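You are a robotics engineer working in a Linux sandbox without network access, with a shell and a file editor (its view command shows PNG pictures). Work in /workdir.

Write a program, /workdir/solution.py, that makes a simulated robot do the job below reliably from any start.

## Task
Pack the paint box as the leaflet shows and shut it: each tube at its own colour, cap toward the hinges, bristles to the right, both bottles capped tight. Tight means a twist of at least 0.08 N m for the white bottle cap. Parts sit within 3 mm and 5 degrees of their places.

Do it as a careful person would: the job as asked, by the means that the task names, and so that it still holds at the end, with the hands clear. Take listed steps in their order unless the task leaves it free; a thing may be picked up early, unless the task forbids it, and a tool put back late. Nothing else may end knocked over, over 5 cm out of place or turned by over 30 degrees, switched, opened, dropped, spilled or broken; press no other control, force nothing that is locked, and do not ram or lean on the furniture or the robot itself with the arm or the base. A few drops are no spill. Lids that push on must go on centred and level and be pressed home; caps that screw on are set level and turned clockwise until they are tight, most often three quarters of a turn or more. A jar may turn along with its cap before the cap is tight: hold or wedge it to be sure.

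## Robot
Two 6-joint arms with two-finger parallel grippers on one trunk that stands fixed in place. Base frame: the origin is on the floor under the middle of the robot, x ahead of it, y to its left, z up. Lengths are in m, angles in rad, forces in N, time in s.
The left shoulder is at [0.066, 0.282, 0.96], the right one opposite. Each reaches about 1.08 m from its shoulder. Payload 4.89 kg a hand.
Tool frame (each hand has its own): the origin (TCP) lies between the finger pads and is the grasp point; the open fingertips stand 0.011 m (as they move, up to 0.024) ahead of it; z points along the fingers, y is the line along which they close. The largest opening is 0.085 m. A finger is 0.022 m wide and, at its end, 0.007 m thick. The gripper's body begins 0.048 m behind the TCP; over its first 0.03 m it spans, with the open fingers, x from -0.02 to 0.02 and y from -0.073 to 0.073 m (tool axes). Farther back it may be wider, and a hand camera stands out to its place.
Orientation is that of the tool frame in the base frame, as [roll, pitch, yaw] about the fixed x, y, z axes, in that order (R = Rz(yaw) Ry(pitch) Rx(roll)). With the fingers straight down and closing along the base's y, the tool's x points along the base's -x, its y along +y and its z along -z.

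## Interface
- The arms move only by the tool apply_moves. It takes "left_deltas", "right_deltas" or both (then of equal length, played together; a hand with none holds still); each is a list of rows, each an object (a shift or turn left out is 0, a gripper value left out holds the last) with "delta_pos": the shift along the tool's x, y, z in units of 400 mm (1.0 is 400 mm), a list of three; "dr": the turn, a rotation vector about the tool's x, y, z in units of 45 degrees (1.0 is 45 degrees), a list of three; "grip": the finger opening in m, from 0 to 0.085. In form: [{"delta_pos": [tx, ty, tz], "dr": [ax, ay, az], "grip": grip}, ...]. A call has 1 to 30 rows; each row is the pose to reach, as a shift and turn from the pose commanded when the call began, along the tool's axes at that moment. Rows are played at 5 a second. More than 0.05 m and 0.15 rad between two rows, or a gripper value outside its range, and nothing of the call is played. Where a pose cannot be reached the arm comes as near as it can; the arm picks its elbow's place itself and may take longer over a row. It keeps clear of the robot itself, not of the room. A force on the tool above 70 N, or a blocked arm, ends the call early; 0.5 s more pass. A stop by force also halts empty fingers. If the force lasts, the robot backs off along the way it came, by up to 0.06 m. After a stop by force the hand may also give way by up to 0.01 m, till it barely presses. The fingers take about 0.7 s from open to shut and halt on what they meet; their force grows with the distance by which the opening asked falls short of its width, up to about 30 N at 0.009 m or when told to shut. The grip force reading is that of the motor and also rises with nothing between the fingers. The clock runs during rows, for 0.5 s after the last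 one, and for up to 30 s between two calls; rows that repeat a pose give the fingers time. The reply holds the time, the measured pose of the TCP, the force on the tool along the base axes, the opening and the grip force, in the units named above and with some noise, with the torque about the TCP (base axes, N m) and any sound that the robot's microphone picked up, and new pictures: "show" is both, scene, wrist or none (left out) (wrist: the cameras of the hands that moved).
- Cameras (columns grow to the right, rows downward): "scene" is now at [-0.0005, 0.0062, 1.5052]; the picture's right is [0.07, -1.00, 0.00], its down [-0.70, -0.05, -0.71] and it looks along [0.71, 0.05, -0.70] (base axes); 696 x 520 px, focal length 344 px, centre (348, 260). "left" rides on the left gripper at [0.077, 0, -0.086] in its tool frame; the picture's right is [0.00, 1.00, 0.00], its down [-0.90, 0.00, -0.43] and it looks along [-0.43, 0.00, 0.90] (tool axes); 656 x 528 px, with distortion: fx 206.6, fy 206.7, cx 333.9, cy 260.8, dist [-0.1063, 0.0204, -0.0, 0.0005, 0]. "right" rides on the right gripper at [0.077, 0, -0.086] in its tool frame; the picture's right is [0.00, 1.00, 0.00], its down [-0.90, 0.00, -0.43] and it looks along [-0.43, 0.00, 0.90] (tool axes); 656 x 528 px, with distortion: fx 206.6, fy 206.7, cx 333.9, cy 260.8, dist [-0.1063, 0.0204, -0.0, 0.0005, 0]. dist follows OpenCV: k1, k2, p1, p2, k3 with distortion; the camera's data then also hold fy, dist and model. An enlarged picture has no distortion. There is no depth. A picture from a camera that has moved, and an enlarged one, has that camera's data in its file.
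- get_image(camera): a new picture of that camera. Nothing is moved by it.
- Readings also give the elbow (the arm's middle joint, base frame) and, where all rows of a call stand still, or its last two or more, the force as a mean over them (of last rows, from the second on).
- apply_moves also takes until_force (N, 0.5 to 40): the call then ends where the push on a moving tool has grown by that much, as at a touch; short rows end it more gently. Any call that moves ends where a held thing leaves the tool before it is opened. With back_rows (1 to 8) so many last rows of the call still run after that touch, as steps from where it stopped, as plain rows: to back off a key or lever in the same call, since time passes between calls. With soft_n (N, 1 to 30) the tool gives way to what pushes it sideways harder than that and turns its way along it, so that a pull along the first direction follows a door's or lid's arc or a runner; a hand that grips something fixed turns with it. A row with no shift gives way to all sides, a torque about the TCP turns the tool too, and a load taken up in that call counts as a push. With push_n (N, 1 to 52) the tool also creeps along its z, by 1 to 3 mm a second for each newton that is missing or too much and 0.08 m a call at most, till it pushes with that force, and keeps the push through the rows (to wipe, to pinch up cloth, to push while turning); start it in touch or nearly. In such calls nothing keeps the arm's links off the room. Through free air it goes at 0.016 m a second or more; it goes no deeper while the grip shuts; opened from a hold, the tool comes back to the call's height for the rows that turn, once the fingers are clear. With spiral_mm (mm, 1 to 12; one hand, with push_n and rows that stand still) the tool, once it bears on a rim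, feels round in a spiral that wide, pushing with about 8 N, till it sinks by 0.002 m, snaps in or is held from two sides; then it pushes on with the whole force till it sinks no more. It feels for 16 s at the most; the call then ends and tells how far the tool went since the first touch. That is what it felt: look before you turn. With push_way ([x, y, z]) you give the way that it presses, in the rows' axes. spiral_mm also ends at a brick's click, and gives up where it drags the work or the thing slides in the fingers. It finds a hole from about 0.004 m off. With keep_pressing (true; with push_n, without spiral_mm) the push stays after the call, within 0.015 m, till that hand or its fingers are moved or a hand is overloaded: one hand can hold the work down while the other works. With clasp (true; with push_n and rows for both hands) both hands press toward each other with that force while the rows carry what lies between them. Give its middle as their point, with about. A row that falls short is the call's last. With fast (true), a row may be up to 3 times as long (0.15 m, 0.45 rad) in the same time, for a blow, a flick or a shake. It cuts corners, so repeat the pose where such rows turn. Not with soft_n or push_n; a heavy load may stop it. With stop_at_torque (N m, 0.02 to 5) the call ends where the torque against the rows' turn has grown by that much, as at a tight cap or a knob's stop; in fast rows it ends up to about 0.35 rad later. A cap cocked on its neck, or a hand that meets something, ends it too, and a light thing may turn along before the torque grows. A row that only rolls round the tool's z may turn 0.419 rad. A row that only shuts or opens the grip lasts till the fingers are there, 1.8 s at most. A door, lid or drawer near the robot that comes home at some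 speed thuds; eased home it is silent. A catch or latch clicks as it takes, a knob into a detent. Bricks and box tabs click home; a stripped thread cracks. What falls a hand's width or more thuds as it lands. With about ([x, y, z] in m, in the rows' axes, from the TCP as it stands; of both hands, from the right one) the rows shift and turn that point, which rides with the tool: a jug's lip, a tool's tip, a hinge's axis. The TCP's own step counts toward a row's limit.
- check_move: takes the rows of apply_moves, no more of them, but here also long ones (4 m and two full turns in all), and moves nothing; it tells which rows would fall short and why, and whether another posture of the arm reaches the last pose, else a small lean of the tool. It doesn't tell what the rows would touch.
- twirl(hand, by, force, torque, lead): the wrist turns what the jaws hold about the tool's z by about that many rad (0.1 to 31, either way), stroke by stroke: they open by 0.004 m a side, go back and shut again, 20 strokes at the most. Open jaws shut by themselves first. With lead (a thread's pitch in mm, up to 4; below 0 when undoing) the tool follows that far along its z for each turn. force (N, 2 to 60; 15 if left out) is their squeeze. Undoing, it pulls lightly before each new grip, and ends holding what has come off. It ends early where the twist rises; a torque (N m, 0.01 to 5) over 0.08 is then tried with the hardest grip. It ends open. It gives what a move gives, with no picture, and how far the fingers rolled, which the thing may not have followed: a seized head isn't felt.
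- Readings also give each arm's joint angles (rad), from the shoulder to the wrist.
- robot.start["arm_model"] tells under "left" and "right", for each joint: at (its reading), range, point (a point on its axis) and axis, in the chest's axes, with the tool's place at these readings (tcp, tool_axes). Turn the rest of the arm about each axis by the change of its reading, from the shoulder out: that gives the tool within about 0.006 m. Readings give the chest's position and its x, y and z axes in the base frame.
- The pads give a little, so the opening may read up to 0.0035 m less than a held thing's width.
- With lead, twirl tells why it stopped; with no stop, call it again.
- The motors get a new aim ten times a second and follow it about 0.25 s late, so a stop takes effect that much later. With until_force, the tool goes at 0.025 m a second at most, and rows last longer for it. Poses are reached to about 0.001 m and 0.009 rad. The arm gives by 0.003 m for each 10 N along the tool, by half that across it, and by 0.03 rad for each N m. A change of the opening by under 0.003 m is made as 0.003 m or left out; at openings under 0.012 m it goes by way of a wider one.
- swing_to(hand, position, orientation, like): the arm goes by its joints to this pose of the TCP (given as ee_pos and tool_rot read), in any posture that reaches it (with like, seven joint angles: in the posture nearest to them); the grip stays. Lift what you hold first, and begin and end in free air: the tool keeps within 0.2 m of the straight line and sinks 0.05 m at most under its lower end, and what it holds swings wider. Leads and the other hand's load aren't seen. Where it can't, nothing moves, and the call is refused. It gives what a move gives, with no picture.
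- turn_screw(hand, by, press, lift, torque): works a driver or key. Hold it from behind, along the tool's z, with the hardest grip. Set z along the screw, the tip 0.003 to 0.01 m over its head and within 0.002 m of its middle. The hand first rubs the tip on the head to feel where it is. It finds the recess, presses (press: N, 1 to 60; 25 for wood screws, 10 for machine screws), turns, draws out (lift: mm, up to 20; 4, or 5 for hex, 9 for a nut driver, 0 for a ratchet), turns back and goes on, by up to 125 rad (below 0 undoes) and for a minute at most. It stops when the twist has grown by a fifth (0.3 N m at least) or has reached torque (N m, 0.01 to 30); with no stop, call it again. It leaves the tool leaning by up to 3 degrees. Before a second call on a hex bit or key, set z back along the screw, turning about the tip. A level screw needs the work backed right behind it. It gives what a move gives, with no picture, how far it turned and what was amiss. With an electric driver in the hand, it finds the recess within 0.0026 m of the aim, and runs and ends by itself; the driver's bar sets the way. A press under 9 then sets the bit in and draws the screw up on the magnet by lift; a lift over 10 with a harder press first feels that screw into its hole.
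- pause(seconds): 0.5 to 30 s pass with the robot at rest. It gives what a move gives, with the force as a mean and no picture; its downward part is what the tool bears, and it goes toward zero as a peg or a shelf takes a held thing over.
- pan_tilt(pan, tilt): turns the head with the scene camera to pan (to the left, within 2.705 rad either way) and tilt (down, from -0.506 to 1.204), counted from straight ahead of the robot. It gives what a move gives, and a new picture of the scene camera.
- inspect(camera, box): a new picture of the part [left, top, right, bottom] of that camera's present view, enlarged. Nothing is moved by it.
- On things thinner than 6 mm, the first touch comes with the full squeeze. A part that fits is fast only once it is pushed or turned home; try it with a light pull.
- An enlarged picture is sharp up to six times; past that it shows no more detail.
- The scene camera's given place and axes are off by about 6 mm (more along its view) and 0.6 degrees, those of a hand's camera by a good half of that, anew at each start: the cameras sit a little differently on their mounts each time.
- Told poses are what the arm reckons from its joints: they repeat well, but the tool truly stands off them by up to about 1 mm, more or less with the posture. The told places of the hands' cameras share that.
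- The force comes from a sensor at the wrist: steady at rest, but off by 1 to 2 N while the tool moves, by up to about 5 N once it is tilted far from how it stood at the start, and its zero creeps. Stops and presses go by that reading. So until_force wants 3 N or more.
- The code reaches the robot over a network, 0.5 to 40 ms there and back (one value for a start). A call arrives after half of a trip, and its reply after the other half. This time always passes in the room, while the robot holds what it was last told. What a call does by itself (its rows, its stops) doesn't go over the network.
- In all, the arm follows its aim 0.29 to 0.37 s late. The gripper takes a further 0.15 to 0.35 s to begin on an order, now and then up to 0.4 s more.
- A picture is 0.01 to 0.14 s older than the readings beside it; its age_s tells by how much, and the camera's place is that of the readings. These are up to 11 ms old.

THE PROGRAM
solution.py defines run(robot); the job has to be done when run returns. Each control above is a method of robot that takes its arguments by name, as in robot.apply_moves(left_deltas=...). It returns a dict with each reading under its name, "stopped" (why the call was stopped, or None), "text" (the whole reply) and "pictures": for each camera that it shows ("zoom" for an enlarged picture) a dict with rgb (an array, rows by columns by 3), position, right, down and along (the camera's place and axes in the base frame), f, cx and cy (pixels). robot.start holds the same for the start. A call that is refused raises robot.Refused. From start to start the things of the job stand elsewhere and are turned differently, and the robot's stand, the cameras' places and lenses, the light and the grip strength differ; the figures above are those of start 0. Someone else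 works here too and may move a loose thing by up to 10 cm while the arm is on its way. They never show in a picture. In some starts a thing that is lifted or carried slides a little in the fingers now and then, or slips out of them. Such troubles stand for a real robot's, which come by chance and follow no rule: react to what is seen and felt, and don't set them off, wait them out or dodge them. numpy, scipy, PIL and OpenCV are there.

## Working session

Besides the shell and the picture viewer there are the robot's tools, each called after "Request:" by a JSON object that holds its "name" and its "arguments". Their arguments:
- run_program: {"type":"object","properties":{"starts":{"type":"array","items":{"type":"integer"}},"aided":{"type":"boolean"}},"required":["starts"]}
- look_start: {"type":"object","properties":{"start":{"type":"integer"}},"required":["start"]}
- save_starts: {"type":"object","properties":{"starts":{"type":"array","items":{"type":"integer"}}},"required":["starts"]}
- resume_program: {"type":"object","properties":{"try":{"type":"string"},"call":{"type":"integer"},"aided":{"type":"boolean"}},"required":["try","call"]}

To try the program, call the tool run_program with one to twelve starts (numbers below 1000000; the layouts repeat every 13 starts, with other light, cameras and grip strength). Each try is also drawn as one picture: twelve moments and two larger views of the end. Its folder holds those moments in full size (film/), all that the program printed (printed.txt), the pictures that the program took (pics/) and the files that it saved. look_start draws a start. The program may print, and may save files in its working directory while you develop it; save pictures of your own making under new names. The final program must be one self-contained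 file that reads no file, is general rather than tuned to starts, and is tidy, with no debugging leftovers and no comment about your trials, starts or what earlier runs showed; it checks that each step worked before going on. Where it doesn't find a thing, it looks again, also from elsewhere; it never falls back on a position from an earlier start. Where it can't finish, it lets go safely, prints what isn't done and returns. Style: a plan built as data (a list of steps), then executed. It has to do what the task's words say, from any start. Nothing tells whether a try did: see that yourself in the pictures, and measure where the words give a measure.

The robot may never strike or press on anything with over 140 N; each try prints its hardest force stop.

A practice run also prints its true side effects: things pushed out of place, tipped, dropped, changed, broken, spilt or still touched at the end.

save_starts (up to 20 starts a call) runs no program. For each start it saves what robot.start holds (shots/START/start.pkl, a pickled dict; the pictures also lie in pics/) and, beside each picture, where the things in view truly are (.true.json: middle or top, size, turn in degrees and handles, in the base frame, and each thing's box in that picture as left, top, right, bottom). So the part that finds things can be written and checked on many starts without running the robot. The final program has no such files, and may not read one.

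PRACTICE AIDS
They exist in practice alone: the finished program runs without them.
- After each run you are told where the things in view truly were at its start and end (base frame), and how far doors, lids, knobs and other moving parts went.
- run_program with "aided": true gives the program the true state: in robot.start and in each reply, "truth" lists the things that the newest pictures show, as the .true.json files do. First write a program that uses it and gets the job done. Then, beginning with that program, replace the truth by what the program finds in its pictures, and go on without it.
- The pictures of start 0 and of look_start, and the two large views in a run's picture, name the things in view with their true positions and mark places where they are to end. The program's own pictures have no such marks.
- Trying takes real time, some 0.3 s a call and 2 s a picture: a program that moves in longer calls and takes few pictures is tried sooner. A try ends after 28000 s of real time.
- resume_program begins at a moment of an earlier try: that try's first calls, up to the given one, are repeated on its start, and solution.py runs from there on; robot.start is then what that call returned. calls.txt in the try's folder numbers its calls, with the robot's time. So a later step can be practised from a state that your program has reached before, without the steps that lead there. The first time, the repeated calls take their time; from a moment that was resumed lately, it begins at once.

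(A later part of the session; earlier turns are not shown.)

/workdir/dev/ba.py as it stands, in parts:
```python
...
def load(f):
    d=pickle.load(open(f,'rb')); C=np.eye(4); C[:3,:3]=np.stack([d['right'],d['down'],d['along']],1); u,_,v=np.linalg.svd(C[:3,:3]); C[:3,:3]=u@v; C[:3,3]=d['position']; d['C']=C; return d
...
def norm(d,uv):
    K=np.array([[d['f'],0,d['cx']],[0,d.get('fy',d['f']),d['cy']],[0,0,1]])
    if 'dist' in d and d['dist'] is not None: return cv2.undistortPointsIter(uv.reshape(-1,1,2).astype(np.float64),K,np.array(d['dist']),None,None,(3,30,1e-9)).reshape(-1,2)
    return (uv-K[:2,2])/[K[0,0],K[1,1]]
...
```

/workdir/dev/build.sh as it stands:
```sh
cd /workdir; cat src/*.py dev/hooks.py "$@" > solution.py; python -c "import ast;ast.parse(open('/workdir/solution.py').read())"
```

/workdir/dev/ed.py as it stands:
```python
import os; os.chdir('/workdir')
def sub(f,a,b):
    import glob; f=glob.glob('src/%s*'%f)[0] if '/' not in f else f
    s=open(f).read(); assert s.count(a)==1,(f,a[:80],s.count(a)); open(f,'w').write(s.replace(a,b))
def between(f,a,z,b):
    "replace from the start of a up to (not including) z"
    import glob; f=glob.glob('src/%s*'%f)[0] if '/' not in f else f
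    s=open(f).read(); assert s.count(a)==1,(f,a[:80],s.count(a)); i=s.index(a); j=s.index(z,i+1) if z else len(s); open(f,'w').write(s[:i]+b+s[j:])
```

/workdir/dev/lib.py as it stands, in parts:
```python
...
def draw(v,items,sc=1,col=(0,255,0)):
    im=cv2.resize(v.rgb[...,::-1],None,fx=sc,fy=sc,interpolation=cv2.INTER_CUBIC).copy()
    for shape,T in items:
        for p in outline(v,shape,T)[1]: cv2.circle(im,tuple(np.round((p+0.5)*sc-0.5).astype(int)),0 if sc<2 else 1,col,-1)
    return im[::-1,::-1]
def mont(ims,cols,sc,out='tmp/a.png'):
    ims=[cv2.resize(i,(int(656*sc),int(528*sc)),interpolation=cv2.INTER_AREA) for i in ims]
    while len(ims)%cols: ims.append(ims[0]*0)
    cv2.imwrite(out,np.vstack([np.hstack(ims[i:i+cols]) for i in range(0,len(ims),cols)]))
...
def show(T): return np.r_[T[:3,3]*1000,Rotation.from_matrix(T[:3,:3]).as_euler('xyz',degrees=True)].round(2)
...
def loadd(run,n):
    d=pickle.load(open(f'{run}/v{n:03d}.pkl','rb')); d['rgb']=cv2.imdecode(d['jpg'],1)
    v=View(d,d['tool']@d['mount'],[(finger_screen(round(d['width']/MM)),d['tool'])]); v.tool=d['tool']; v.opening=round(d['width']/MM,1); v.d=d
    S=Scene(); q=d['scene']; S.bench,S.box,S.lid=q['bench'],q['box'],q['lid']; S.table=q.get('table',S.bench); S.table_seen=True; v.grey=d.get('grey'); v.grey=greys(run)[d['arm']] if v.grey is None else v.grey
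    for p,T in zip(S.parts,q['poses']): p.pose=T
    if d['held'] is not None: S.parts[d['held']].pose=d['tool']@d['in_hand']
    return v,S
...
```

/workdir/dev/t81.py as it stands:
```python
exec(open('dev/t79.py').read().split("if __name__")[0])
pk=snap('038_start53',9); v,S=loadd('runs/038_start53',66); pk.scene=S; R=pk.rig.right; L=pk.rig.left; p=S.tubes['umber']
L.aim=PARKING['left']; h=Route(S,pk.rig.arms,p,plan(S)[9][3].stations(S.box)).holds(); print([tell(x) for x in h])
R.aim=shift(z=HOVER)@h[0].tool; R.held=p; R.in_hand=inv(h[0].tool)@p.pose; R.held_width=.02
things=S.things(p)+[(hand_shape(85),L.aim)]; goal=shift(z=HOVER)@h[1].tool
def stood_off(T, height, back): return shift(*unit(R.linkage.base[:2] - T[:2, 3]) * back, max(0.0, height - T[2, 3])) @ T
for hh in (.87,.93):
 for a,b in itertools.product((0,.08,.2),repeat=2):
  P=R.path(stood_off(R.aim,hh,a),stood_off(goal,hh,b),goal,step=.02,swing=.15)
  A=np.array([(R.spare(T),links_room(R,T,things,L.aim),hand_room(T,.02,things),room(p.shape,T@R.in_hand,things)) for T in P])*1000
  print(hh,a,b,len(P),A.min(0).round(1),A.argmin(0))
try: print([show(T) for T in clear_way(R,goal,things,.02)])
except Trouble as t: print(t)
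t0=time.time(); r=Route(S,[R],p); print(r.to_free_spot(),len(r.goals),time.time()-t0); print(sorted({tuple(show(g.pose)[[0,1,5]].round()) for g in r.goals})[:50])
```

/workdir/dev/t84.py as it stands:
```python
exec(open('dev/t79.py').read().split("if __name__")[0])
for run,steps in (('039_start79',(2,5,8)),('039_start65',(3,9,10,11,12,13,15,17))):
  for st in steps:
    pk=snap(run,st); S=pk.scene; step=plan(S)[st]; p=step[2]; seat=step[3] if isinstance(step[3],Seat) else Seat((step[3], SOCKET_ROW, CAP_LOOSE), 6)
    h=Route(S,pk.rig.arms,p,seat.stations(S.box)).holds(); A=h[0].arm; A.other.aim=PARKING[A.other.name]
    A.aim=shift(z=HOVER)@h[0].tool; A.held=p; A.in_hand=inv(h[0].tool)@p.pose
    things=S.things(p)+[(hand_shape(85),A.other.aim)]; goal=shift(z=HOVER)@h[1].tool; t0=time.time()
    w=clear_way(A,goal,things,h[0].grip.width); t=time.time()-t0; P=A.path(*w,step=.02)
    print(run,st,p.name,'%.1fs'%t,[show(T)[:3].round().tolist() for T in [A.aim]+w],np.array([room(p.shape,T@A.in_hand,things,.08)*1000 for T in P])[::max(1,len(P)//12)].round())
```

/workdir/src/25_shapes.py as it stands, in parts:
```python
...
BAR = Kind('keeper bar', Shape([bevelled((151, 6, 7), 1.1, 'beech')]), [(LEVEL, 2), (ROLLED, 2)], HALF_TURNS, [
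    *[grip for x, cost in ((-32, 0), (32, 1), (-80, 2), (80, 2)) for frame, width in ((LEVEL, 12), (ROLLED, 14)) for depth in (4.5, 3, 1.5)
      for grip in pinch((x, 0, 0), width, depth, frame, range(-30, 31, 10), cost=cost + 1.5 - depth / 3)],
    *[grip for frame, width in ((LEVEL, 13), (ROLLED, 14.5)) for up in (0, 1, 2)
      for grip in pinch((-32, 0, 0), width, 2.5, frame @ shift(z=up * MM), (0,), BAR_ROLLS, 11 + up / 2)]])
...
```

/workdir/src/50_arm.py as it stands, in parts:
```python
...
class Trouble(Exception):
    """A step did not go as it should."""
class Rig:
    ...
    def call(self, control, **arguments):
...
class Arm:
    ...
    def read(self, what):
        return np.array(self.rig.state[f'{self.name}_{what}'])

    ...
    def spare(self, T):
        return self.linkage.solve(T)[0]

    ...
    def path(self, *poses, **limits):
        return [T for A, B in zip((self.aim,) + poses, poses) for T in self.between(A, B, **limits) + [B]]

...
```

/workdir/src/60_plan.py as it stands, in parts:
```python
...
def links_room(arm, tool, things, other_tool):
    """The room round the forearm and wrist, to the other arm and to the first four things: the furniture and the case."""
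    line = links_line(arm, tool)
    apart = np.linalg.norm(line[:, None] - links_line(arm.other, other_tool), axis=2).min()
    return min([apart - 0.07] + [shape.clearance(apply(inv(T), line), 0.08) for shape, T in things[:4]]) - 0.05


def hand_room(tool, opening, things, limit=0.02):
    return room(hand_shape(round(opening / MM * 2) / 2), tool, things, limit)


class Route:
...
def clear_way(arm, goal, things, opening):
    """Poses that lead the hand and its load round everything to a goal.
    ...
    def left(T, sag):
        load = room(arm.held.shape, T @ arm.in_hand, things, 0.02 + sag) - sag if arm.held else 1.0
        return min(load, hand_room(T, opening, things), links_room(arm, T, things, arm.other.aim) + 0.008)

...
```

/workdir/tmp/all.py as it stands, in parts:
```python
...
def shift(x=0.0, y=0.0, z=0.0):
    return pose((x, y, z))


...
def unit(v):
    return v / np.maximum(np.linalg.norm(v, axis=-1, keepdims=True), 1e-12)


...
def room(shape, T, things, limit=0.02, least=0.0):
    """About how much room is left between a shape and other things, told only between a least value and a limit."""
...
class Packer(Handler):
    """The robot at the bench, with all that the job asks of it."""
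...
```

```bash
cd /workdir && cat > tmp/e.py <<'EOF'
exec(open('dev/ed.py').read())
between('60', 'def clear_way(', None, '''def clear_way(arm, goal, things, opening):
    """Poses that lead the hand and its load round everything to a goal.

    Only the ends of the way may be tight, and if it can be had, the load gets room to sag in the fingers.
    """
    def round_load(T, sag=SAG):
        return room(arm.held.shape, shift(z=-sag) @ T @ arm.in_hand, things) if arm.held else 1.0

    def round_all(T):
        return min(round_load(T, 0), hand_room(T, opening, things), links_room(arm, T, things, arm.other.aim) + 0.008)

    def stood_off(T, height, back):
        toward = unit(arm.linkage.base[:2] - T[:2, 3])
        return shift(*toward * back, max(0.0, height - T[2, 3])) @ T

    def keeps(poses, left, at_ends, widening):
        ends = [(T, min(at_ends, margin - 1 * MM)) for T, margin in zip((start, goal), margins[left])]
        return all(left(T) > min(0.012, *(least + widening * np.dot(gap(end, T), (1, 0.1)) for end, least in ends)) for T in poses)

    start = arm.aim
    top, margins = max(start[2, 3], goal[2, 3]), {left: (left(start), left(goal)) for left in (round_load, round_all)}
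    ways = [[]] + [[stood_off(start, height, a), stood_off(goal, height, b)] for height in (top, 0.87, 0.93, 1.0, 1.07)
                   if height >= top for a, b in itertools.product((0.0, 0.08, 0.2), repeat=2)]
    ways.sort(key=lambda way: np.linalg.norm(np.diff([T[:3, 3] for T in (start, *way, goal)], axis=0), axis=1).sum())
    for (sagging, at_ends, widening), way in itertools.product(BERTHS, ways):
        poses = arm.path(*way, goal, step=0.02, swing=0.15)
        if (arm.spare(np.array(poses)).min() > min(0.004, arm.spare(start) - 1 * MM)
                and (not sagging or keeps(poses, round_load, 0.012, 0.12)) and keeps(poses, round_all, at_ends, widening)):
            return [*way, goal]
    raise Trouble(f'no clear way for the {arm.name} arm')
''')
between('60', '# Ever tighter berths', 'PARKING = {', '''SAG = 0.03
# Ever tighter berths for a way: whether the load may sag, the room wanted at the ends, and how fast it widens from there.
BERTHS = ((True, 0.012, 0.12), (True, 0.012, 0.03), (False, 0.012, 0.12), (False, 0.012, 0.03), (False, 0.003, 0.06), (False, 0.003, 0.015))
''')
EOF
python3 tmp/e.py; sed -i 's/room(p.shape,T@A.in_hand,things,.08)/room(p.shape,shift(z=-.03)@T@A.in_hand,things,.08)/' dev/t84.py; python3 dev/t84.py;  python3 dev/t81.py | tail -3 | cut -c1-300 | head -1
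```

```text
039_start79 2 white tube 6.7s [[915.0, 349.0, 828.0], [915.0, 349.0, 870.0], [819.0, 162.0, 870.0], [895.0, 136.0, 836.0]] [27. 21. 24. 24. 20. 17. 35. 35. 33. 31. 30. 25. 11.  8.  8.  8.  6.  5.  2.  1.  5.  5.]
039_start79 5 orange tube 0.4s [[776.0, 410.0, 828.0], [776.0, 410.0, 930.0], [819.0, 62.0, 930.0], [892.0, 28.0, 836.0]] [17. 28. 68. 80. 80. 80. 80. 41. 32. 29. 30. 36. 61. 60. 41. 20.  5.]
039_start79 8 blue tube 0.4s [[771.0, 351.0, 828.0], [771.0, 351.0, 930.0], [818.0, -39.0, 930.0], [887.0, -80.0, 836.0]] [32. 43. 80. 80. 35. 29. 33. 62. 70. 74. 46. 12.]
039_start65 3 yellow tube 0.3s [[791.0, 368.0, 825.0], [791.0, 368.0, 870.0], [827.0, 194.0, 870.0], [904.0, 172.0, 835.0]] [27. 20. 24. 24. 19. 17. 15. 25. 11.  8.  8. 11. 21. 21. 18. 13.  9.  6.  5.  5.]
039_start65 9 umber tube 0.5s [[935.0, 479.0, 829.0], [935.0, 479.0, 930.0], [889.0, -43.0, 930.0], [889.0, -43.0, 836.0]] [17. 71. 71. 77. 80. 36. 13. 33. 46. 47. 41. 23. 17.  5.]
039_start65 10 keeper bar 0.3s [[655.0, 44.0, 825.0], [587.0, 87.0, 870.0], [769.0, 148.0, 870.0], [844.0, 119.0, 848.0]] [22. 49. 58. 51. 13. 14. 14. 16. 17. 19. 21. 22.  9.  1.]
039_start65 11 divider 0.8s [[885.0, -312.0, 837.0], [885.0, -312.0, 1000.0], [774.0, 78.0, 1000.0], [774.0, 78.0, 842.0]] [23. 72. 80. 80. 80. 80. 68. 72. 80. 80. 80. 80. 42.  0.]
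039_start65 12 dipper 0.3s [[821.0, -411.0, 822.0], [821.0, -411.0, 870.0], [609.0, 112.0, 870.0], [609.0, 112.0, 811.0]] [31. 51. 39. 20. 18. 19. 21. 12. 22. 40. 41. 44. 15.]
039_start65 13 bottle 0.3s [[957.0, -206.0, 839.0], [957.0, -206.0, 930.0], [770.0, 5.0, 930.0], [770.0, 5.0, 844.0]] [30. 42. 56. 56. 56. 37. 34. 59. 68. 68. 68. 51. 17.  3.]
039_start65 15 cap 0.2s [[817.0, -129.0, 823.0], [817.0, -129.0, 930.0], [771.0, 6.0, 930.0], [771.0, 6.0, 874.0]] [29. 34. 37. 48. 58. 66. 66. 66. 65. 65. 65. 65. 65. 65. 65. 65. 46. 27.  9.  9.]
039_start65 17 brush 0.4s [[758.0, -197.0, 831.0], [698.0, -144.0, 870.0], [726.0, 205.0, 870.0], [802.0, 180.0, 847.0]] [16. 28. 28. 27. 27. 27. 27. 27. 27. 27. 27. 27. 26. 17.  9.  6.]
[array([630.25, 275.94, 870.  , 180.  ,   0.  ,  89.97]), array([ 816.23, -141.6 ,  870.  ,  180.  ,    0.  ,  178.63]), array([ 891.3 , -113.94,  835.62,  180.  ,    0.  ,  178.63])]
```

```bash
cd /workdir && cat > tmp/e.py <<'EOF'
exec(open('dev/ed.py').read())
sub('60', '''    def keeps(poses, left, at_ends, widening):''', '''    def keeps(poses, left, wanted, at_ends, widening):''')
sub('60', '''left(T) > min(0.012, *(least''', '''left(T) > min(wanted, *(least''')
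sub('60', '''                and (not sagging or keeps(poses, round_load, 0.012, 0.12)) and keeps(poses, round_all, at_ends, widening)):''',
'''                and (not sagging or keeps(poses, round_load, 3 * MM, 3 * MM, 0.12))
                and keeps(poses, round_all, 0.012, at_ends, widening)):''')
sub('60', 'SAG = 0.03\n', 'SAG = 0.035\n')
EOF
python3 tmp/e.py; sed -i 's/shift(z=-.03)/shift(z=-.035)/' dev/t84.py; python3 dev/t84.py
```

```text
039_start79 2 white tube 7.9s [[915.0, 349.0, 828.0], [915.0, 349.0, 870.0], [819.0, 162.0, 870.0], [895.0, 136.0, 836.0]] [24. 20. 23. 23. 19. 16. 35. 31. 31. 27. 26. 25. 10.  6.  6.  6.  6.  1.  1.  1.  5.  5.]
039_start79 5 orange tube 0.3s [[776.0, 410.0, 828.0], [776.0, 410.0, 870.0], [892.0, 28.0, 870.0], [892.0, 28.0, 836.0]] [13. 22. 26. 13. 15. 19. 15. 16.  5. 19. 20. 19. 14.  5.]
039_start79 8 blue tube 0.4s [[771.0, 351.0, 828.0], [771.0, 351.0, 870.0], [887.0, -80.0, 870.0], [887.0, -80.0, 836.0]] [24. 48. 52. 50. 52. 32.  7.  8. 19. 20. 22. 22. 20. 14.  5.  5.]
039_start65 3 yellow tube 0.7s [[791.0, 368.0, 825.0], [791.0, 368.0, 930.0], [827.0, 194.0, 930.0], [904.0, 172.0, 835.0]] [25. 25. 42. 80. 38. 31. 28. 28. 31. 24. 26.  7.  5.]
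039_start65 9 umber tube 0.7s [[935.0, 479.0, 829.0], [855.0, 474.0, 870.0], [889.0, -43.0, 870.0], [889.0, -43.0, 836.0]] [18. 20. 27. 51. 51. 16.  9. 19. 22. 21. 17.  5.]
039_start65 10 keeper bar 0.5s [[655.0, 44.0, 825.0], [655.0, 44.0, 930.0], [769.0, 148.0, 930.0], [844.0, 119.0, 848.0]] [21. 47. 74. 69. 66. 65. 58. 45. 46. 63. 69. 77. 49.  8.]
039_start65 11 divider 3.1s [[885.0, -312.0, 837.0], [885.0, -312.0, 842.0], [774.0, 78.0, 842.0], [774.0, 78.0, 842.0]] [ 6.  6.  6. 16. 16.  2.  6. -3. -6. -5. -5.  0.  0.]
039_start65 12 dipper 0.3s [[821.0, -411.0, 822.0], [821.0, -411.0, 870.0], [609.0, 112.0, 870.0], [609.0, 112.0, 811.0]] [26. 46. 35. 17. 16. 18. 18.  9. 20. 37. 38. 40. 10.]
039_start65 13 bottle 0.2s [[957.0, -206.0, 839.0], [879.0, -225.0, 870.0], [770.0, 5.0, 870.0], [770.0, 5.0, 844.0]] [16. 22. 29. 35. 30. 30. 31. 29. 26. 27. 27. 19.  7.  4.  4.  4. 15. 18.  9.  9.  9.  1.  1.]
039_start65 15 cap 0.2s [[817.0, -129.0, 823.0], [817.0, -129.0, 874.0], [771.0, 6.0, 874.0], [771.0, 6.0, 874.0]] [27. 29. 37. 37. 23. 22. 17. 10.  5.  5.  4.  4.  4.  4.  4.]
039_start65 17 brush 0.4s [[758.0, -197.0, 831.0], [698.0, -144.0, 870.0], [726.0, 205.0, 870.0], [802.0, 180.0, 847.0]] [11. 23. 24. 22. 22. 22. 22. 22. 22. 22. 22. 22. 21. 12.  5.  5.]
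```

```bash
cd /workdir && cat > tmp/e.py <<'EOF'
exec(open('dev/ed.py').read())
between('60', 'def clear_way(', None, '''def clear_way(arm, goal, things, opening):
    """Poses that lead the hand and its load round everything to a goal.

    Only the ends of the way may be tight, and between them the load gets room to sag in the fingers, if that can be had.
    """
    def round_load(T):
        return room(arm.held.shape, T @ arm.in_hand, things) if arm.held else 1.0

    def left(T):
        return min(round_load(T), hand_room(T, opening, things), links_room(arm, T, things, arm.other.aim) + 0.008)

    def stood_off(T, height, back):
        toward = unit(arm.linkage.base[:2] - T[:2, 3])
        return shift(*toward * back, max(0.0, height - T[2, 3])) @ T

    def wanted(T, at_ends, widening):
        return min(0.012, *(min(at_ends, margin - 1 * MM) + widening * np.dot(gap(end, T), (1, 0.1)) for end, margin in ends))

    start = arm.aim
    ends, top = [(T, left(T)) for T in (start, goal)], max(start[2, 3], goal[2, 3])
    ways = [[]] + [[stood_off(start, height, a), stood_off(goal, height, b)] for height in (top, 0.87, 0.93, 1.0, 1.07)
                   if height >= top for a, b in itertools.product((0.0, 0.08, 0.2), repeat=2)]
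    ways.sort(key=lambda way: np.linalg.norm(np.diff([T[:3, 3] for T in (start, *way, goal)], axis=0), axis=1).sum())
    for (sag, *berth), way in itertools.product(BERTHS, ways):
        poses = arm.path(*way, goal, step=0.02, swing=0.15)
        between = [T for T in poses if min(np.linalg.norm((T - end)[:2, 3]) for end in (start, goal)) > 0.015]
        if (arm.spare(np.array(poses)).min() > min(0.004, arm.spare(start) - 1 * MM)
                and all(round_load(shift(z=-sag) @ T) > 0.5 * MM for T in between if sag)
                and all(left(T) > wanted(T, *berth) for T in poses)):
            return [*way, goal]
    raise Trouble(f'no clear way for the {arm.name} arm')
''')
between('60', 'SAG = 0.035', 'PARKING = {', '''# Ever tighter berths for a way: how far the load may sag, the room wanted at the ends, and how fast it widens from there.
BERTHS = ((0.04, 0.012, 0.12), (0.025, 0.012, 0.12), (0.025, 0.012, 0.03), (0, 0.012, 0.03), (0, 0.003, 0.06), (0, 0.003, 0.015))
''')
EOF
python3 tmp/e.py; sed -i 's/shift(z=-.035)/shift(z=-.04)/' dev/t84.py; python3 dev/t84.py
```

```text
039_start79 2 white tube 2.2s [[915.0, 349.0, 828.0], [835.0, 356.0, 1000.0], [706.0, 201.0, 1000.0], [895.0, 136.0, 836.0]] [22. 45. 80. 80. 80. 80. 80. 80. 80. 28. 14.  3.  1.]
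039_start79 5 orange tube 0.2s [[776.0, 410.0, 828.0], [776.0, 410.0, 870.0], [892.0, 28.0, 870.0], [892.0, 28.0, 836.0]] [12. 21. 24. 11. 13. 17. 11. 16.  5. 15. 16. 15. 15.  2.]
039_start79 8 blue tube 0.4s [[771.0, 351.0, 828.0], [771.0, 351.0, 870.0], [887.0, -80.0, 870.0], [887.0, -80.0, 836.0]] [19. 47. 47. 47. 47. 32.  4.  7. 15. 15. 17. 17. 16. 14.  5.  2.]
039_start65 3 yellow tube 0.5s [[791.0, 368.0, 825.0], [791.0, 368.0, 930.0], [827.0, 194.0, 930.0], [904.0, 172.0, 835.0]] [20. 23. 33. 80. 37. 29. 25. 27. 29. 23. 21.  3.  2.]
039_start65 9 umber tube 0.5s [[935.0, 479.0, 829.0], [855.0, 474.0, 870.0], [889.0, -43.0, 870.0], [889.0, -43.0, 836.0]] [13. 19. 46. 46. 46. 16.  7. 15. 17. 16. 15.  5.]
039_start65 10 keeper bar 0.5s [[655.0, 44.0, 825.0], [587.0, 87.0, 870.0], [844.0, 119.0, 870.0], [844.0, 119.0, 848.0]] [13. 39. 51. 41.  5.  7.  9.  5.  2.  7.  7. 12.  0.]
039_start65 11 divider 0.2s [[885.0, -312.0, 837.0], [885.0, -312.0, 870.0], [774.0, 78.0, 870.0], [774.0, 78.0, 842.0]] [12. 28. 26. 24. 33. 21. 24. 13.  1.  2.  5.  7.  1.  0.]
039_start65 12 dipper 0.3s [[821.0, -411.0, 822.0], [821.0, -411.0, 870.0], [609.0, 112.0, 870.0], [609.0, 112.0, 811.0]] [21. 43. 31. 14. 12. 14. 11.  7. 19. 33. 34. 37.  5.]
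039_start65 13 bottle 0.3s [[957.0, -206.0, 839.0], [957.0, -206.0, 930.0], [770.0, 5.0, 930.0], [770.0, 5.0, 844.0]] [23. 32. 54. 46. 46. 37. 33. 58. 59. 58. 58. 41.  9.  1.]
039_start65 15 cap 0.2s [[817.0, -129.0, 823.0], [817.0, -129.0, 930.0], [771.0, 6.0, 930.0], [771.0, 6.0, 874.0]] [23. 29. 39. 38. 56. 58. 58. 56. 56. 55. 55. 55. 55. 55. 55. 55. 36. 17.  1.  1.]
039_start65 17 brush 0.4s [[758.0, -197.0, 831.0], [698.0, -144.0, 870.0], [726.0, 205.0, 870.0], [802.0, 180.0, 847.0]] [ 6. 19. 23. 17. 17. 17. 17. 17. 17. 17. 17. 17. 17.  8.  2.  2.]
```

```bash
cd /workdir && cat dev/res.sh; python3 - <<'EOF'
import pickle,numpy as np
d=pickle.load(open('/workdir/runs/039_start71/v062.pkl','rb'))
open('/workdir/dev/x5.py','w').write('''
_p2 = Packer.__init__
def _after(self, robot):
    _p2(self, robot); self.rig.call('pause', seconds=0.5)
    for a in self.rig.arms: a.aim = a.pose
    R = self.rig.right; R.held = self.scene.tubes['umber']; R.in_hand = np.array(%r); R.held_width = 0.0209; R.held.pose = R.pose @ R.in_hand
Packer.__init__ = _after
_pl = plan
def plan(scene): return _pl(scene)[:2]
''' % d['in_hand'].tolist())
EOF
sh dev/res.sh 039_start71 9 dev/x5.py
```

```text
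# res.sh run step [extra files]: build a solution that resumes at a step; prints the call number
cd /workdir; r=$(ls -d runs/*$1 | tail -1); n=$2; shift; shift
python - <<P > tmp/res.py
import base64,pickle,sys
b=open('$r/s%02d.pkl'%$n,'rb').read(); print('import base64\nRESUME = pickle.loads(base64.b64decode(%r))'%base64.b64encode(b)); print('$r call',pickle.loads(b)['call'],file=sys.stderr)
P
sh dev/build.sh tmp/res.py "$@"runs/039_start71 call 211
```

Request:
{"name": "resume_program", "arguments": {"try": "039_start71", "call": 243, "aided": true}}

```text
start 71: the program ran to its end; ended at 852 s after 253 calls; force stops 0; side effects: none; picture: runs/042_start71/film.png
truly, at the start (base frame, m): walnut paint box middle [0.825, -0.04, 0.771], turned -90.0 degrees; small white paint tube middle [0.886, 0.297, 0.758], turned -85.0 degrees; small yellow paint tube middle [0.746, 0.236, 0.758], turned -85.0 degrees; small ochre paint tube middle [0.886, 0.175, 0.758], turned -90.0 degrees; small orange paint tube middle [0.746, 0.358, 0.758], turned -95.0 degrees; small crimson paint tube middle [0.886, 0.236, 0.758], turned -95.0 degrees; small violet paint tube middle [0.746, 0.175, 0.758], turned -95.0 degrees; small blue paint tube middle [0.746, 0.297, 0.758], turned -90.0 degrees; small umber paint tube middle [0.886, 0.358, 0.758], turned -90.0 degrees; tube keeper bar middle [0.677, -0.04, 0.759], turned -90.0 degrees; box divider middle [0.905, -0.435, 0.767], turned -90.0 degrees; box dipper middle [0.639, -0.342, 0.755], turned 178.0 degrees; square medium bottle middle [0.945, -0.246, 0.777], turned -38.0 degrees; square medium bottle middle [0.957, -0.394, 0.777], turned 46.0 degrees; short black brush middle [0.695, -0.345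, 0.768], turned -90.0 degrees; short black brush middle [0.735, -0.345, 0.768], turned -90.0 degrees
truly, at the end (base frame, m): walnut paint box middle [0.825, -0.04, 0.771], turned -90.0 degrees; small white paint tube middle [0.872, 0.084, 0.764], turned -90.0 degrees; small yellow paint tube middle [0.871, 0.045, 0.764], turned -94.0 degrees; small ochre paint tube middle [0.872, 0.013, 0.764], turned -90.0 degrees; small orange paint tube middle [0.871, -0.022, 0.764], turned -90.0 degrees; small crimson paint tube middle [0.871, -0.059, 0.764], turned -90.0 degrees; small violet paint tube middle [0.87, -0.094, 0.764], turned -89.0 degrees; small blue paint tube middle [0.871, -0.13, 0.764], turned -91.0 degrees; small umber paint tube middle [0.869, -0.166, 0.764], turned -91.0 degrees; tube keeper bar middle [0.693, -0.065, 0.758], turned -91.0 degrees; box divider middle [0.905, -0.435, 0.767], turned -90.0 degrees; box dipper middle [0.639, -0.342, 0.755], turned 178.0 degrees; square medium bottle middle [0.945, -0.246, 0.777], turned -38.0 degrees; square medium bottle middle [0.957, -0.394, 0.777], turned 46.0 degrees; short black brush middle [0.695, -0.345, 0.768], turned -90.0 degrees; short black brush middle [0.735, -0.345, 0.768], turned -90.0 degrees
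the umber tube has slipped out of the fingers
the umber tube has slipped out of the fingers
the keeper bar is not where it was
the fingers did not close on the keeper bar
the keeper bar is not where it was
the left arm was stopped: stopped in row 3 (left hand): the held thing left the tool; the commanded pose is now the measured one
Stopped, as the keeper bar is not in its place. Not done: lay the keeper bar over the tubes
```

```bash
cd /workdir && cut -c1-210 runs/042_start71/log.txt | grep -v "jaws 85\|box v.* True" | head -150
```

```text
  335/212 == step 9 lay the umber tube in its slot
  335/212 route umber tube 0s r(0.89,-0.17) y-0 l-0/-20 o3 c1.1
  337/214 TROUBLE the umber tube has slipped out of the fingers [] []
  348/222   find_near v3 umber tube [8, 9, 10, 21] False 
  364/228   find_near v6 umber tube [19, 33, 38, 51] [849.3  67.3 780.   15.1 -33.2  89.1] err [-0.7  1.3 -0. ]
  364/228 seated umber tube False [7] [-233.3  -19.2   18.7   24.5  -32.7  174. ] err [-0.7  1.3 -0. ]
  364/228 route umber tube 13s l(0.83,0.06) y1 l13/-4 o12 c2.8 | l(0.64,-0.02) y-88 l-10/20 o3 c4.1 | r(0.63,-0.02) y90 l5/-0 o12 c1.0 | r(0.89,-0.16) y-0 l-0/-5 o3 c0.9
  393/233   settled v8 umber tube [70, 70, 70] [ 0.4 -0.3 -0.6  0.3 -3.8  0.4]
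  393/233     err [-0.4 -0.3 -0.2]
  396/235   feel 0.2 [-0.1 -0.2  0.2] [ 1.2 -0.5 -0.8]
  398/236   jaws 20.7 -> 20.9 0.2 [ 1.  -0.4 -0.1]
  400/238   jaws 33.5 -> 33.6 0.1 [ 0.7 -0.7 -0.6]
  402/239   jaws 20.5 -> 20.9 0.3 [ 0.7 -0.6 -0.5]
  404/241   jaws 33.5 -> 33.6 0.0 [ 0.8 -0.6 -0.4]
  405/242   jaws 20.2 -> 20.9 0.0 [ 1.  -0.6 -0.3]
  408/244   jaws 33.5 -> 33.6 0.1 [ 0.8 -0.6 -0.5]
  409/245   jaws 20.0 -> 20.4 1.9 [ 0.8 -0.2 -0.5]
  411/247   jaws 33.5 -> 33.1 0.0 [ 0.8 -0.9 -0.5]
  413/248   jaws 19.7 -> 20.4 0.5 [ 1.  -0.4 -0.4]
  415/250   jaws 33.5 -> 33.1 0.0 [ 0.7 -0.9 -0.5]
  417/251   jaws 19.5 -> 19.9 2.0 [ 1.  -0.8 -0.5]
  420/254 TROUBLE the umber tube has slipped out of the fingers [70, 70] [84, 84]
  430/262   find_near v11 umber tube [17, 28, 42, 70] [850.3  65.9 781.1  11.2 -17.   92.2] err [ 0.3 -0.1  1.1]
  430/262 seated umber tube False [17] [-234.3  -18.3   20.2   19.5  -17.2  179.9] err [ 0.3 -0.1  1.1]
  430/262 route umber tube 7s l(0.83,0.06) y3 l7/4 o12 c0.3 | l(0.63,-0.07) y90 l-0/-10 o6 c0.6 | r(0.63,-0.07) y-90 l-5/0 o12 c1.0 | r(0.89,-0.17) y-0 l0/-5 o3 c0.9
  449/266   settled v13 umber tube [72, 47, 72] [ -0.9   0.1  -2.1   2.5 -19.4  -1.9]
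  449/266     err [-0.5 -0.6 -0.1]
  449/266 seated umber tube False [72] [-234.   -19.1   18.1   26.6  -34.3  169.6] err [-0.5 -0.6 -0.1]
  449/266 route umber tube 10s r(0.83,0.06) y-1 l16/7 o12 c3.6 | r(0.62,-0.07) y90 l-0/-20 o6 c3.6 | r(0.63,-0.07) y-90 l-5/0 o12 c1.0 | r(0.89,-0.17) y-0 l-0/-5 o3 c0.9
  470/272   settled v15 umber tube [67, 67, 67] [-0.2 -0.8 -0.6 -0.3  0.   0.1]
  470/272     err [-0.2  1.7 -0.9]
  475/275   feel 0.3 [ 0.  -0.2  0.2] [ 0.1 -0.3  0.7]
  477/276   jaws 20.4 -> 21.1 0.7 [ 0.5 -0.3  0.7]
  479/278   jaws 33.5 -> 34.1 0.1 [ 0.4 -0.2  0.8]
  480/279   jaws 20.2 -> 20.4 2.2 [0.  0.4 0.9]
  483/281   jaws 33.5 -> 33.1 0.0 [ 0.3 -0.2  0.9]
  485/282   jaws 19.9 -> 20.4 0.1 [0.4 0.  0.7]
  487/284   jaws 33.5 -> 33.6 0.1 [ 0.3 -0.1  0.6]
  489/285   jaws 19.7 -> 20.4 2.4 [ 0.3 -0.5  0.8]
  491/287 route umber tube 2s r(0.62,-0.07) y90 l-0/-20 o6 c0.9 | r(0.63,-0.07) y-90 l-5/0 o12 c1.0 | r(0.89,-0.17) y-0 l-0/-5 o3 c0.9
  504/289   feel 1.0 [0.4 0.1 1. ] [ 0.9 -0.2 -0.1]
  505/290   jaws 26.4 -> 25.9 0.1 [ 0.8 -0.5 -0.1]
  506/291 route umber tube 1s r(0.63,-0.07) y-90 l-5/0 o12 c1.0 | r(0.89,-0.17) y-0 l-0/-5 o3 c0.9
  515/296   settled v17 umber tube [76, 76, 66] [-0.1 -0.8 -0.1 -0.  -0.2 -1.7]
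  515/296     err [-1.3  1.2  0.4]
  518/298   feel 0.4 [-0.3  0.4  0.4] [-0.4 -0.5  0.3]
  520/299   jaws 20.8 -> 21.1 0.0 [-0.7 -0.5  0. ]
  522/301   jaws 33.5 -> 33.1 0.1 [-0.4 -0.4  0.5]
  524/302   jaws 20.5 -> 21.1 0.1 [-0.5 -0.8  0.2]
  526/304   jaws 33.5 -> 33.1 0.0 [-0.5 -0.5  0.3]
  528/305   jaws 20.3 -> 20.9 1.5 [-0.6 -0.5  0.4]
  530/307   jaws 33.5 -> 33.6 0.1 [-0.4 -0.6  0.4]
  531/308   jaws 20.0 -> 20.9 1.0 [-0.5 -0.5  0.4]
  534/310   jaws 33.5 -> 33.6 0.1 [-0.6 -0.6  0.3]
  535/311   jaws 19.8 -> 20.4 2.3 [-0.4 -0.5  0.4]
  537/313 route umber tube 0s r(0.89,-0.17) y-0 l0/-5 o3 c1.0
  546/316   load v19 [74, 75] [-0.   0.5  0.4 -0.  -0.   0.4] err [1.  0.6 1.1]
  548/319   load v21 [78, 77] [ 0.1 -0.9 -0.4 -0.1  0.  -0. ] err [0.2 0.4 0.7]
  555/324   feel 0.6 [-0.8 -0.2  0.6] [-0.2 -1.  -0.6]
  556/325   jaws 23.2 -> 23.3 0.1 [ 0.  -1.1 -0.2]
  557/327 seated umber tube True [67] [-0.9 -1.  -0.7 -0.3 -0.1 -1. ] err [ 0.7  1.2 -0. ]
  557/327 == step 10 lay the keeper bar over the tubes
  557/327 route keeper bar 0s r(0.68,-0.07) y90 l-0/-0 o12 c0.3 | r(0.84,-0.07) y90 l-0/0 o6 c0.8
  562/331   settled v24 keeper bar [0, 0, 5] [-1.8  8.9  0.1  0.  -0.   0.2]
  562/331 TROUBLE the keeper bar is not where it was [0, 5] [22, 21]
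  574/338   find_near v27 keeper bar [55, 55, 55, 56] [706.4 -82.9 763.8  98.    1.   89.8] err [-2.6  1.1  4.8]
  574/338 route keeper bar 7s 
  574/338   drag ('left', array([ 709. ,  -84.4,  797.7, -180. ,    0. , -180. ]), array([-26.,  15.,  -0.]))
  605/343   settled v29 keeper bar [62, 62, 62] [-4.8 -0.1 -0.6  6.2  0.8  1.2]
  605/343     err [-3.2 -3.7  4.9]
  610/345    > apply_moves stopped in row 13 (left hand): touch
  610/345   feel 7.4 [ 0.3 -0.3  7.4] [-0.2 -0.5  0.9]
  616/346   press [-0.1  0.4 -7.6] [ 0.5 -0.3  4.8] [ 0.  0. -0.]
  620/351   settled v31 keeper bar [63, 63, 63] [-0.9  2.5 -2.8  1.7 -0.6 -0.3]
  620/351     err [-5.2 -5.6  8. ]
  620/351 route keeper bar 3s l(0.66,-0.11) y90 l-0/-51 o4 c15.2 | l(0.83,-0.01) y-90 l-0/-23 o3 c13.1
  629/355   settled v33 keeper bar [40, 48, 48] [ 7.8  2.5 -2.5  0.1  0.1 -0. ]
  629/355     err [-7.   2.2 11. ]
  629/355 route keeper bar 2s l(0.66,-0.10) y90 l-0/-54 o12 c14.1 | l(0.83,-0.01) y-90 l-0/-20 o3 c12.7
  635/359   settled v35 keeper bar [51, 49, 51] [ 1.6  2.2 -3.4 -2.6  0.4  0.2]
  635/359     err [-9.7  3.8 14.1]
  640/362   feel -0.0 [-0.3 -0.  -0.5] [-1.1 -0.4  0.8]
  642/363   jaws 4.0 -> 4.1 0.1 [-1.3 -0.4  0.7]
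  643/364   jaws 25.0 -> 24.7 0.0 [-1.4 -0.2  0.7]
  644/365 TROUBLE the fingers did not close on the keeper bar [49, 51] [49, 51]
  646/366 route keeper bar 2s l(0.65,-0.03) y-90 l0/-56 o12 c13.8 | l(0.83,-0.07) y90 l-0/-20 o3 c12.7
  657/371   settled v37 keeper bar [34, 36, 36] [-6.6  0.4  0.4 -1.9 -0.8 -0.3]
  657/371 TROUBLE the keeper bar is not where it was [36, 36] [36, 36]
  674/380   find_near v40 keeper bar [55, 66, 66, 66] [680.4 -66.7 761.3 106.8   0.3  90. ] err [-2.6  1.3  2.3]
  674/380 route keeper bar 8s r(0.69,-0.15) y-90 l-0/17 o3 c6.3 | r^(0.71,-0.06) y-0 l45/-0 o6 c4.3 | l^(0.60,-0.03) y4 l-45/-11 o12 c1.3 | l(0.84,-0.01) y-90 l-10/-0 o6 c0.9
  705/384   settled v42 keeper bar [0, 48, 55] [  -2.6   -3.     1.9    0.5 -178.    26.3]
  705/384     err [-1.6 -1.3 -1.2]
  705/384 route keeper bar 11s l(0.68,-0.04) y-90 l-0/-0 o12 c0.6 | l^(0.60,-0.03) y-0 l-45/0 o6 c1.3 | r^(0.66,-0.06) y-0 l45/-0 o12 c2.3 | r(0.84,-0.07) y-90 l-0/-0 o6 c1.8
  728/390   settled v44 keeper bar [51, 56, 56] [-0.7  3.9 -1.2  8.3  0.1  0.3]
  728/390     err [-2.8 -2.   2.7]
  728/390 route keeper bar 10s l(0.68,-0.04) y-90 l0/8 o12 c0.3 | l^(0.60,-0.03) y-0 l-45/0 o6 c1.3 | r^(0.66,-0.06) y-0 l45/-0 o12 c2.3 | r(0.84,-0.07) y-90 l-0/-0 o6 c1.8
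  742/394   settled v46 keeper bar [56, 56, 56] [ 0.5 -0.2  0.3 -4.  -0.1 -0.4]
  742/394     err [-2.5 -1.5  2.5]
  746/396   feel -0.1 [-0.1 -0.4 -0.1] [-0.3 -0.1 -0.5]
  748/397   jaws 5.0 -> 12.0 37.0 [-0.1  0.2 -0.3]
  749/398    > apply_moves stopped in row 3 (left hand): the held thing left the tool; the commanded pose is now the measured one
  749/398 TROUBLE the left arm was stopped: stopped in row 3 (left hand): the held thing left the tool; the commanded pose is now the measured one [56, 56] [56, 56]
  764/407   find_near v49 keeper bar [48, 63, 68, 74] [693.8 -64.3 760.  -23.6   0.   88.5] err [0.8 0.7 2. ]
  764/407 route keeper bar 3s l(0.69,-0.10) y89 l-0/-10 o12 c11.7 | l(0.83,-0.01) y-90 l0/-14 o3 c12.5
  792/412   settled v51 keeper bar [58, 58, 53] [-1.8  1.1 -0.9 23.6  0.  -0.2]
  792/412     err [ 0.1 -1.1  0.8]
  792/412 route keeper bar 0s r(0.69,-0.10) y88 l0/-0 o12 c0.3 | r(0.84,-0.07) y90 l-0/-0 o6 c0.8
  803/418   settled v53 keeper bar [57, 49, 57] [  1.6  -0.4   2.4 -13.1  -0.1   0.2]
  803/418     err [0.6 0.5 3.1]
  803/418 route keeper bar 0s r(0.69,-0.10) y89 l-0/-13 o12 c1.0 | r(0.84,-0.07) y90 l-0/-0 o6 c0.8
  807/422   settled v55 keeper bar [62, 49, 62] [ 0.2 -0.1  0.1  9.7  0.1 -0. ]
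  807/422     err [0.6 0.7 3.2]
  807/422 route keeper bar 0s r(0.69,-0.10) y89 l-0/-3 o12 c0.3 | r(0.84,-0.07) y90 l-0/-0 o6 c0.8
  810/426   settled v57 keeper bar [54, 60, 60] [-0.8  0.2 -3.2 14.3 -0.1  0. ]
  810/426     err [ 0.5 -0.1  0. ]
  810/426 route keeper bar 3s r(0.69,-0.10) y89 l0/4 o12 c11.9 | r(0.84,-0.07) y90 l-0/-7 o6 c12.0
  817/430   settled v59 keeper bar [61, 44, 61] [  1.2   0.7   3.9 -19.1   0.2  -0. ]
  817/430     err [0.6 1.1 4. ]
  817/430 route keeper bar 0s r(0.69,-0.10) y88 l-0/-8 o12 c0.3 | r(0.84,-0.07) y90 l-0/-0 o6 c0.8
  820/434   settled v61 keeper bar [60, 60, 60] [-0.2  0.3  0.  10.9 -0.2  0. ]
  820/434     err [0.3 0.9 4. ]
  820/434 route keeper bar 0s r(0.69,-0.10) y89 l0/3 o12 c0.3 | r(0.84,-0.07) y90 l-0/-0 o6 c0.8
  824/438   settled v63 keeper bar [59, 49, 59] [  0.2  -0.3   0.3 -12.2   0.1   0. ]
  824/438     err [0.6 1.1 4.3]
  824/438 route keeper bar 0s r(0.69,-0.10) y89 l-0/-10 o12 c0.3 | r(0.84,-0.07) y90 l-0/-0 o6 c0.8
  828/442   settled v65 keeper bar [63, 63, 63] [-0.1  0.4 -0.9 10.9  0.3  0. ]
  828/442     err [0.3 1.  3.3]
  828/442 route keeper bar 0s r(0.69,-0.10) y89 l-0/1 o12 c0.3 | r(0.84,-0.07) y90 l-0/-0 o6 c0.8
  832/446   settled v67 keeper bar [56, 56, 56] [ -0.3  -0.4  -0.5 -12.2  -0.4   0. ]
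  832/446     err [0.7 0.7 2.8]
  832/446 route keeper bar 0s r(0.69,-0.10) y89 l-0/-11 o12 c0.9 | r(0.84,-0.07) y90 l-0/-0 o6 c0.8
  835/450   settled v69 keeper bar [63, 63, 63] [ 0.1  0.2  0.6 10.4  0.  -0. ]
  835/450     err [0.3 0.8 3.3]
  835/450 route keeper bar 0s r(0.69,-0.10) y89 l0/-0 o12 c0.3 | r(0.84,-0.07) y90 l-0/-0 o6 c0.8
  839/454   settled v71 keeper bar [57, 49, 57] [  0.3  -0.1   1.  -12.1  -0.    0. ]
  839/454     err [0.4 1.1 4.3]
  839/454 route keeper bar 0s r(0.69,-0.10) y89 l-0/-13 o12 c0.6 | r(0.84,-0.07) y90 l-0/-0 o6 c0.8
  842/458   settled v73 keeper bar [62, 62, 62] [-0.1  0.1 -1.   9.7  0.1  0. ]
  842/458     err [0.5 0.9 3.3]
  842/458 route keeper bar 0s r(0.69,-0.10) y89 l-0/-3 o12 c0.3 | r(0.84,-0.07) y90 l-0/-0 o6 c0.8
  846/462   settled v75 keeper bar [58, 45, 58] [ -0.    0.    0.4 -11.9  -0.3  -0. ]
  846/462     err [0.5 0.9 3.7]
  846/462 TROUBLE the keeper bar is not in its place [45, 58] [45, 58]
```

```bash
cd /workdir && cat > dev/t85.py <<'EOF'
exec(open('dev/lib.py').read())
run='runs/042_start71'; ims=[]
for n in (28,29,58,59):
    v,S=loadd(run,n); t=[a for a in v.d['truth'] if 'bar' in a['name']]; print(n,t and {k:t[0][k] for k in t[0] if k!='box'},show(S.bar.pose))
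    ims.append(draw(v,[(BAR.shape,S.bar.pose)]))
mont(ims,2,1)
EOF
python3 dev/t85.py; sed -n 150,160p src/25_shapes.py
```

```text
28 {'name': 'tube keeper bar', 'centre': [0.709, -0.084, 0.759], 'size': [0.302, 0.012, 0.014], 'yaw': -90.0, 'tilt': 0, 'foot_top_z': [0.752, 0.766]} [706.43 -82.87 763.82  98.02   1.04  89.77]
29 {'name': 'tube keeper bar', 'centre': [0.709, -0.084, 0.759], 'size': [0.302, 0.012, 0.014], 'yaw': -90.0, 'tilt': 0, 'foot_top_z': [0.752, 0.766]} [706.43 -82.87 763.82  98.02   1.04  89.77]
58 {'name': 'tube keeper bar', 'centre': [0.693, -0.065, 0.758], 'size': [0.302, 0.012, 0.014], 'yaw': -91.0, 'tilt': 90, 'foot_top_z': [0.752, 0.764]} [693.55 -65.09 758.01  10.86  -0.07  88.52]
59 {'name': 'tube keeper bar', 'centre': [0.693, -0.065, 0.758], 'size': [0.302, 0.012, 0.014], 'yaw': -91.0, 'tilt': 90, 'foot_top_z': [0.752, 0.764]} [693.55 -65.09 758.01  10.86  -0.07  88.52]
BAR = Kind('keeper bar', Shape([bevelled((151, 6, 7), 1.1, 'beech')]), [(LEVEL, 2), (ROLLED, 2)], HALF_TURNS, [
    *[grip for x, cost in ((-32, 0), (32, 1), (-80, 2), (80, 2)) for frame, width in ((LEVEL, 12), (ROLLED, 14)) for depth in (4.5, 3, 1.5)
      for grip in pinch((x, 0, 0), width, depth, frame, range(-30, 31, 10), cost=cost + 1.5 - depth / 3)],
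    *[grip for frame, width in ((LEVEL, 13), (ROLLED, 14.5)) for up in (0, 1, 2)
      for grip in pinch((-32, 0, 0), width, 2.5, frame @ shift(z=up * MM), (0,), BAR_ROLLS, 11 + up / 2)]])
DIVIDER = Kind('divider', Shape([bevelled((2, 39.5, 15), 0.8, 'beech')]), [(LEVEL, 2), (ON_SIDE, 2)], HALF_TURNS, [
    *pinch((0, 0, 6), 4, 6, ACROSS), *pinch((0, 24, 6), 4, 6, ACROSS, cost=1), *pinch((0, -24, 6), 4, 6, ACROSS, cost=1),
    *[grip for y in (-22, 22) for grip in pinch((0, y, 0), 30, 1.5, ON_SIDE @ ACROSS, (-10, 0, 10), cost=1)]])
DIPPER = Kind('dipper', dipper_shape(), [(LEVEL, 0), (OVERTURNED, 0), (ON_SIDE, 1)], SPINS, [
    *pinch((0, 0, 7), 32, 7), *pinch((0, 0, -7), 32, 7, OVERTURNED), *from_the_side(32, 30, 7)])
BOTTLE = Kind('bottle', bottle_shape(), [(LEVEL, 4), (ON_SIDE, 1)], SPINS[2::3], [
```

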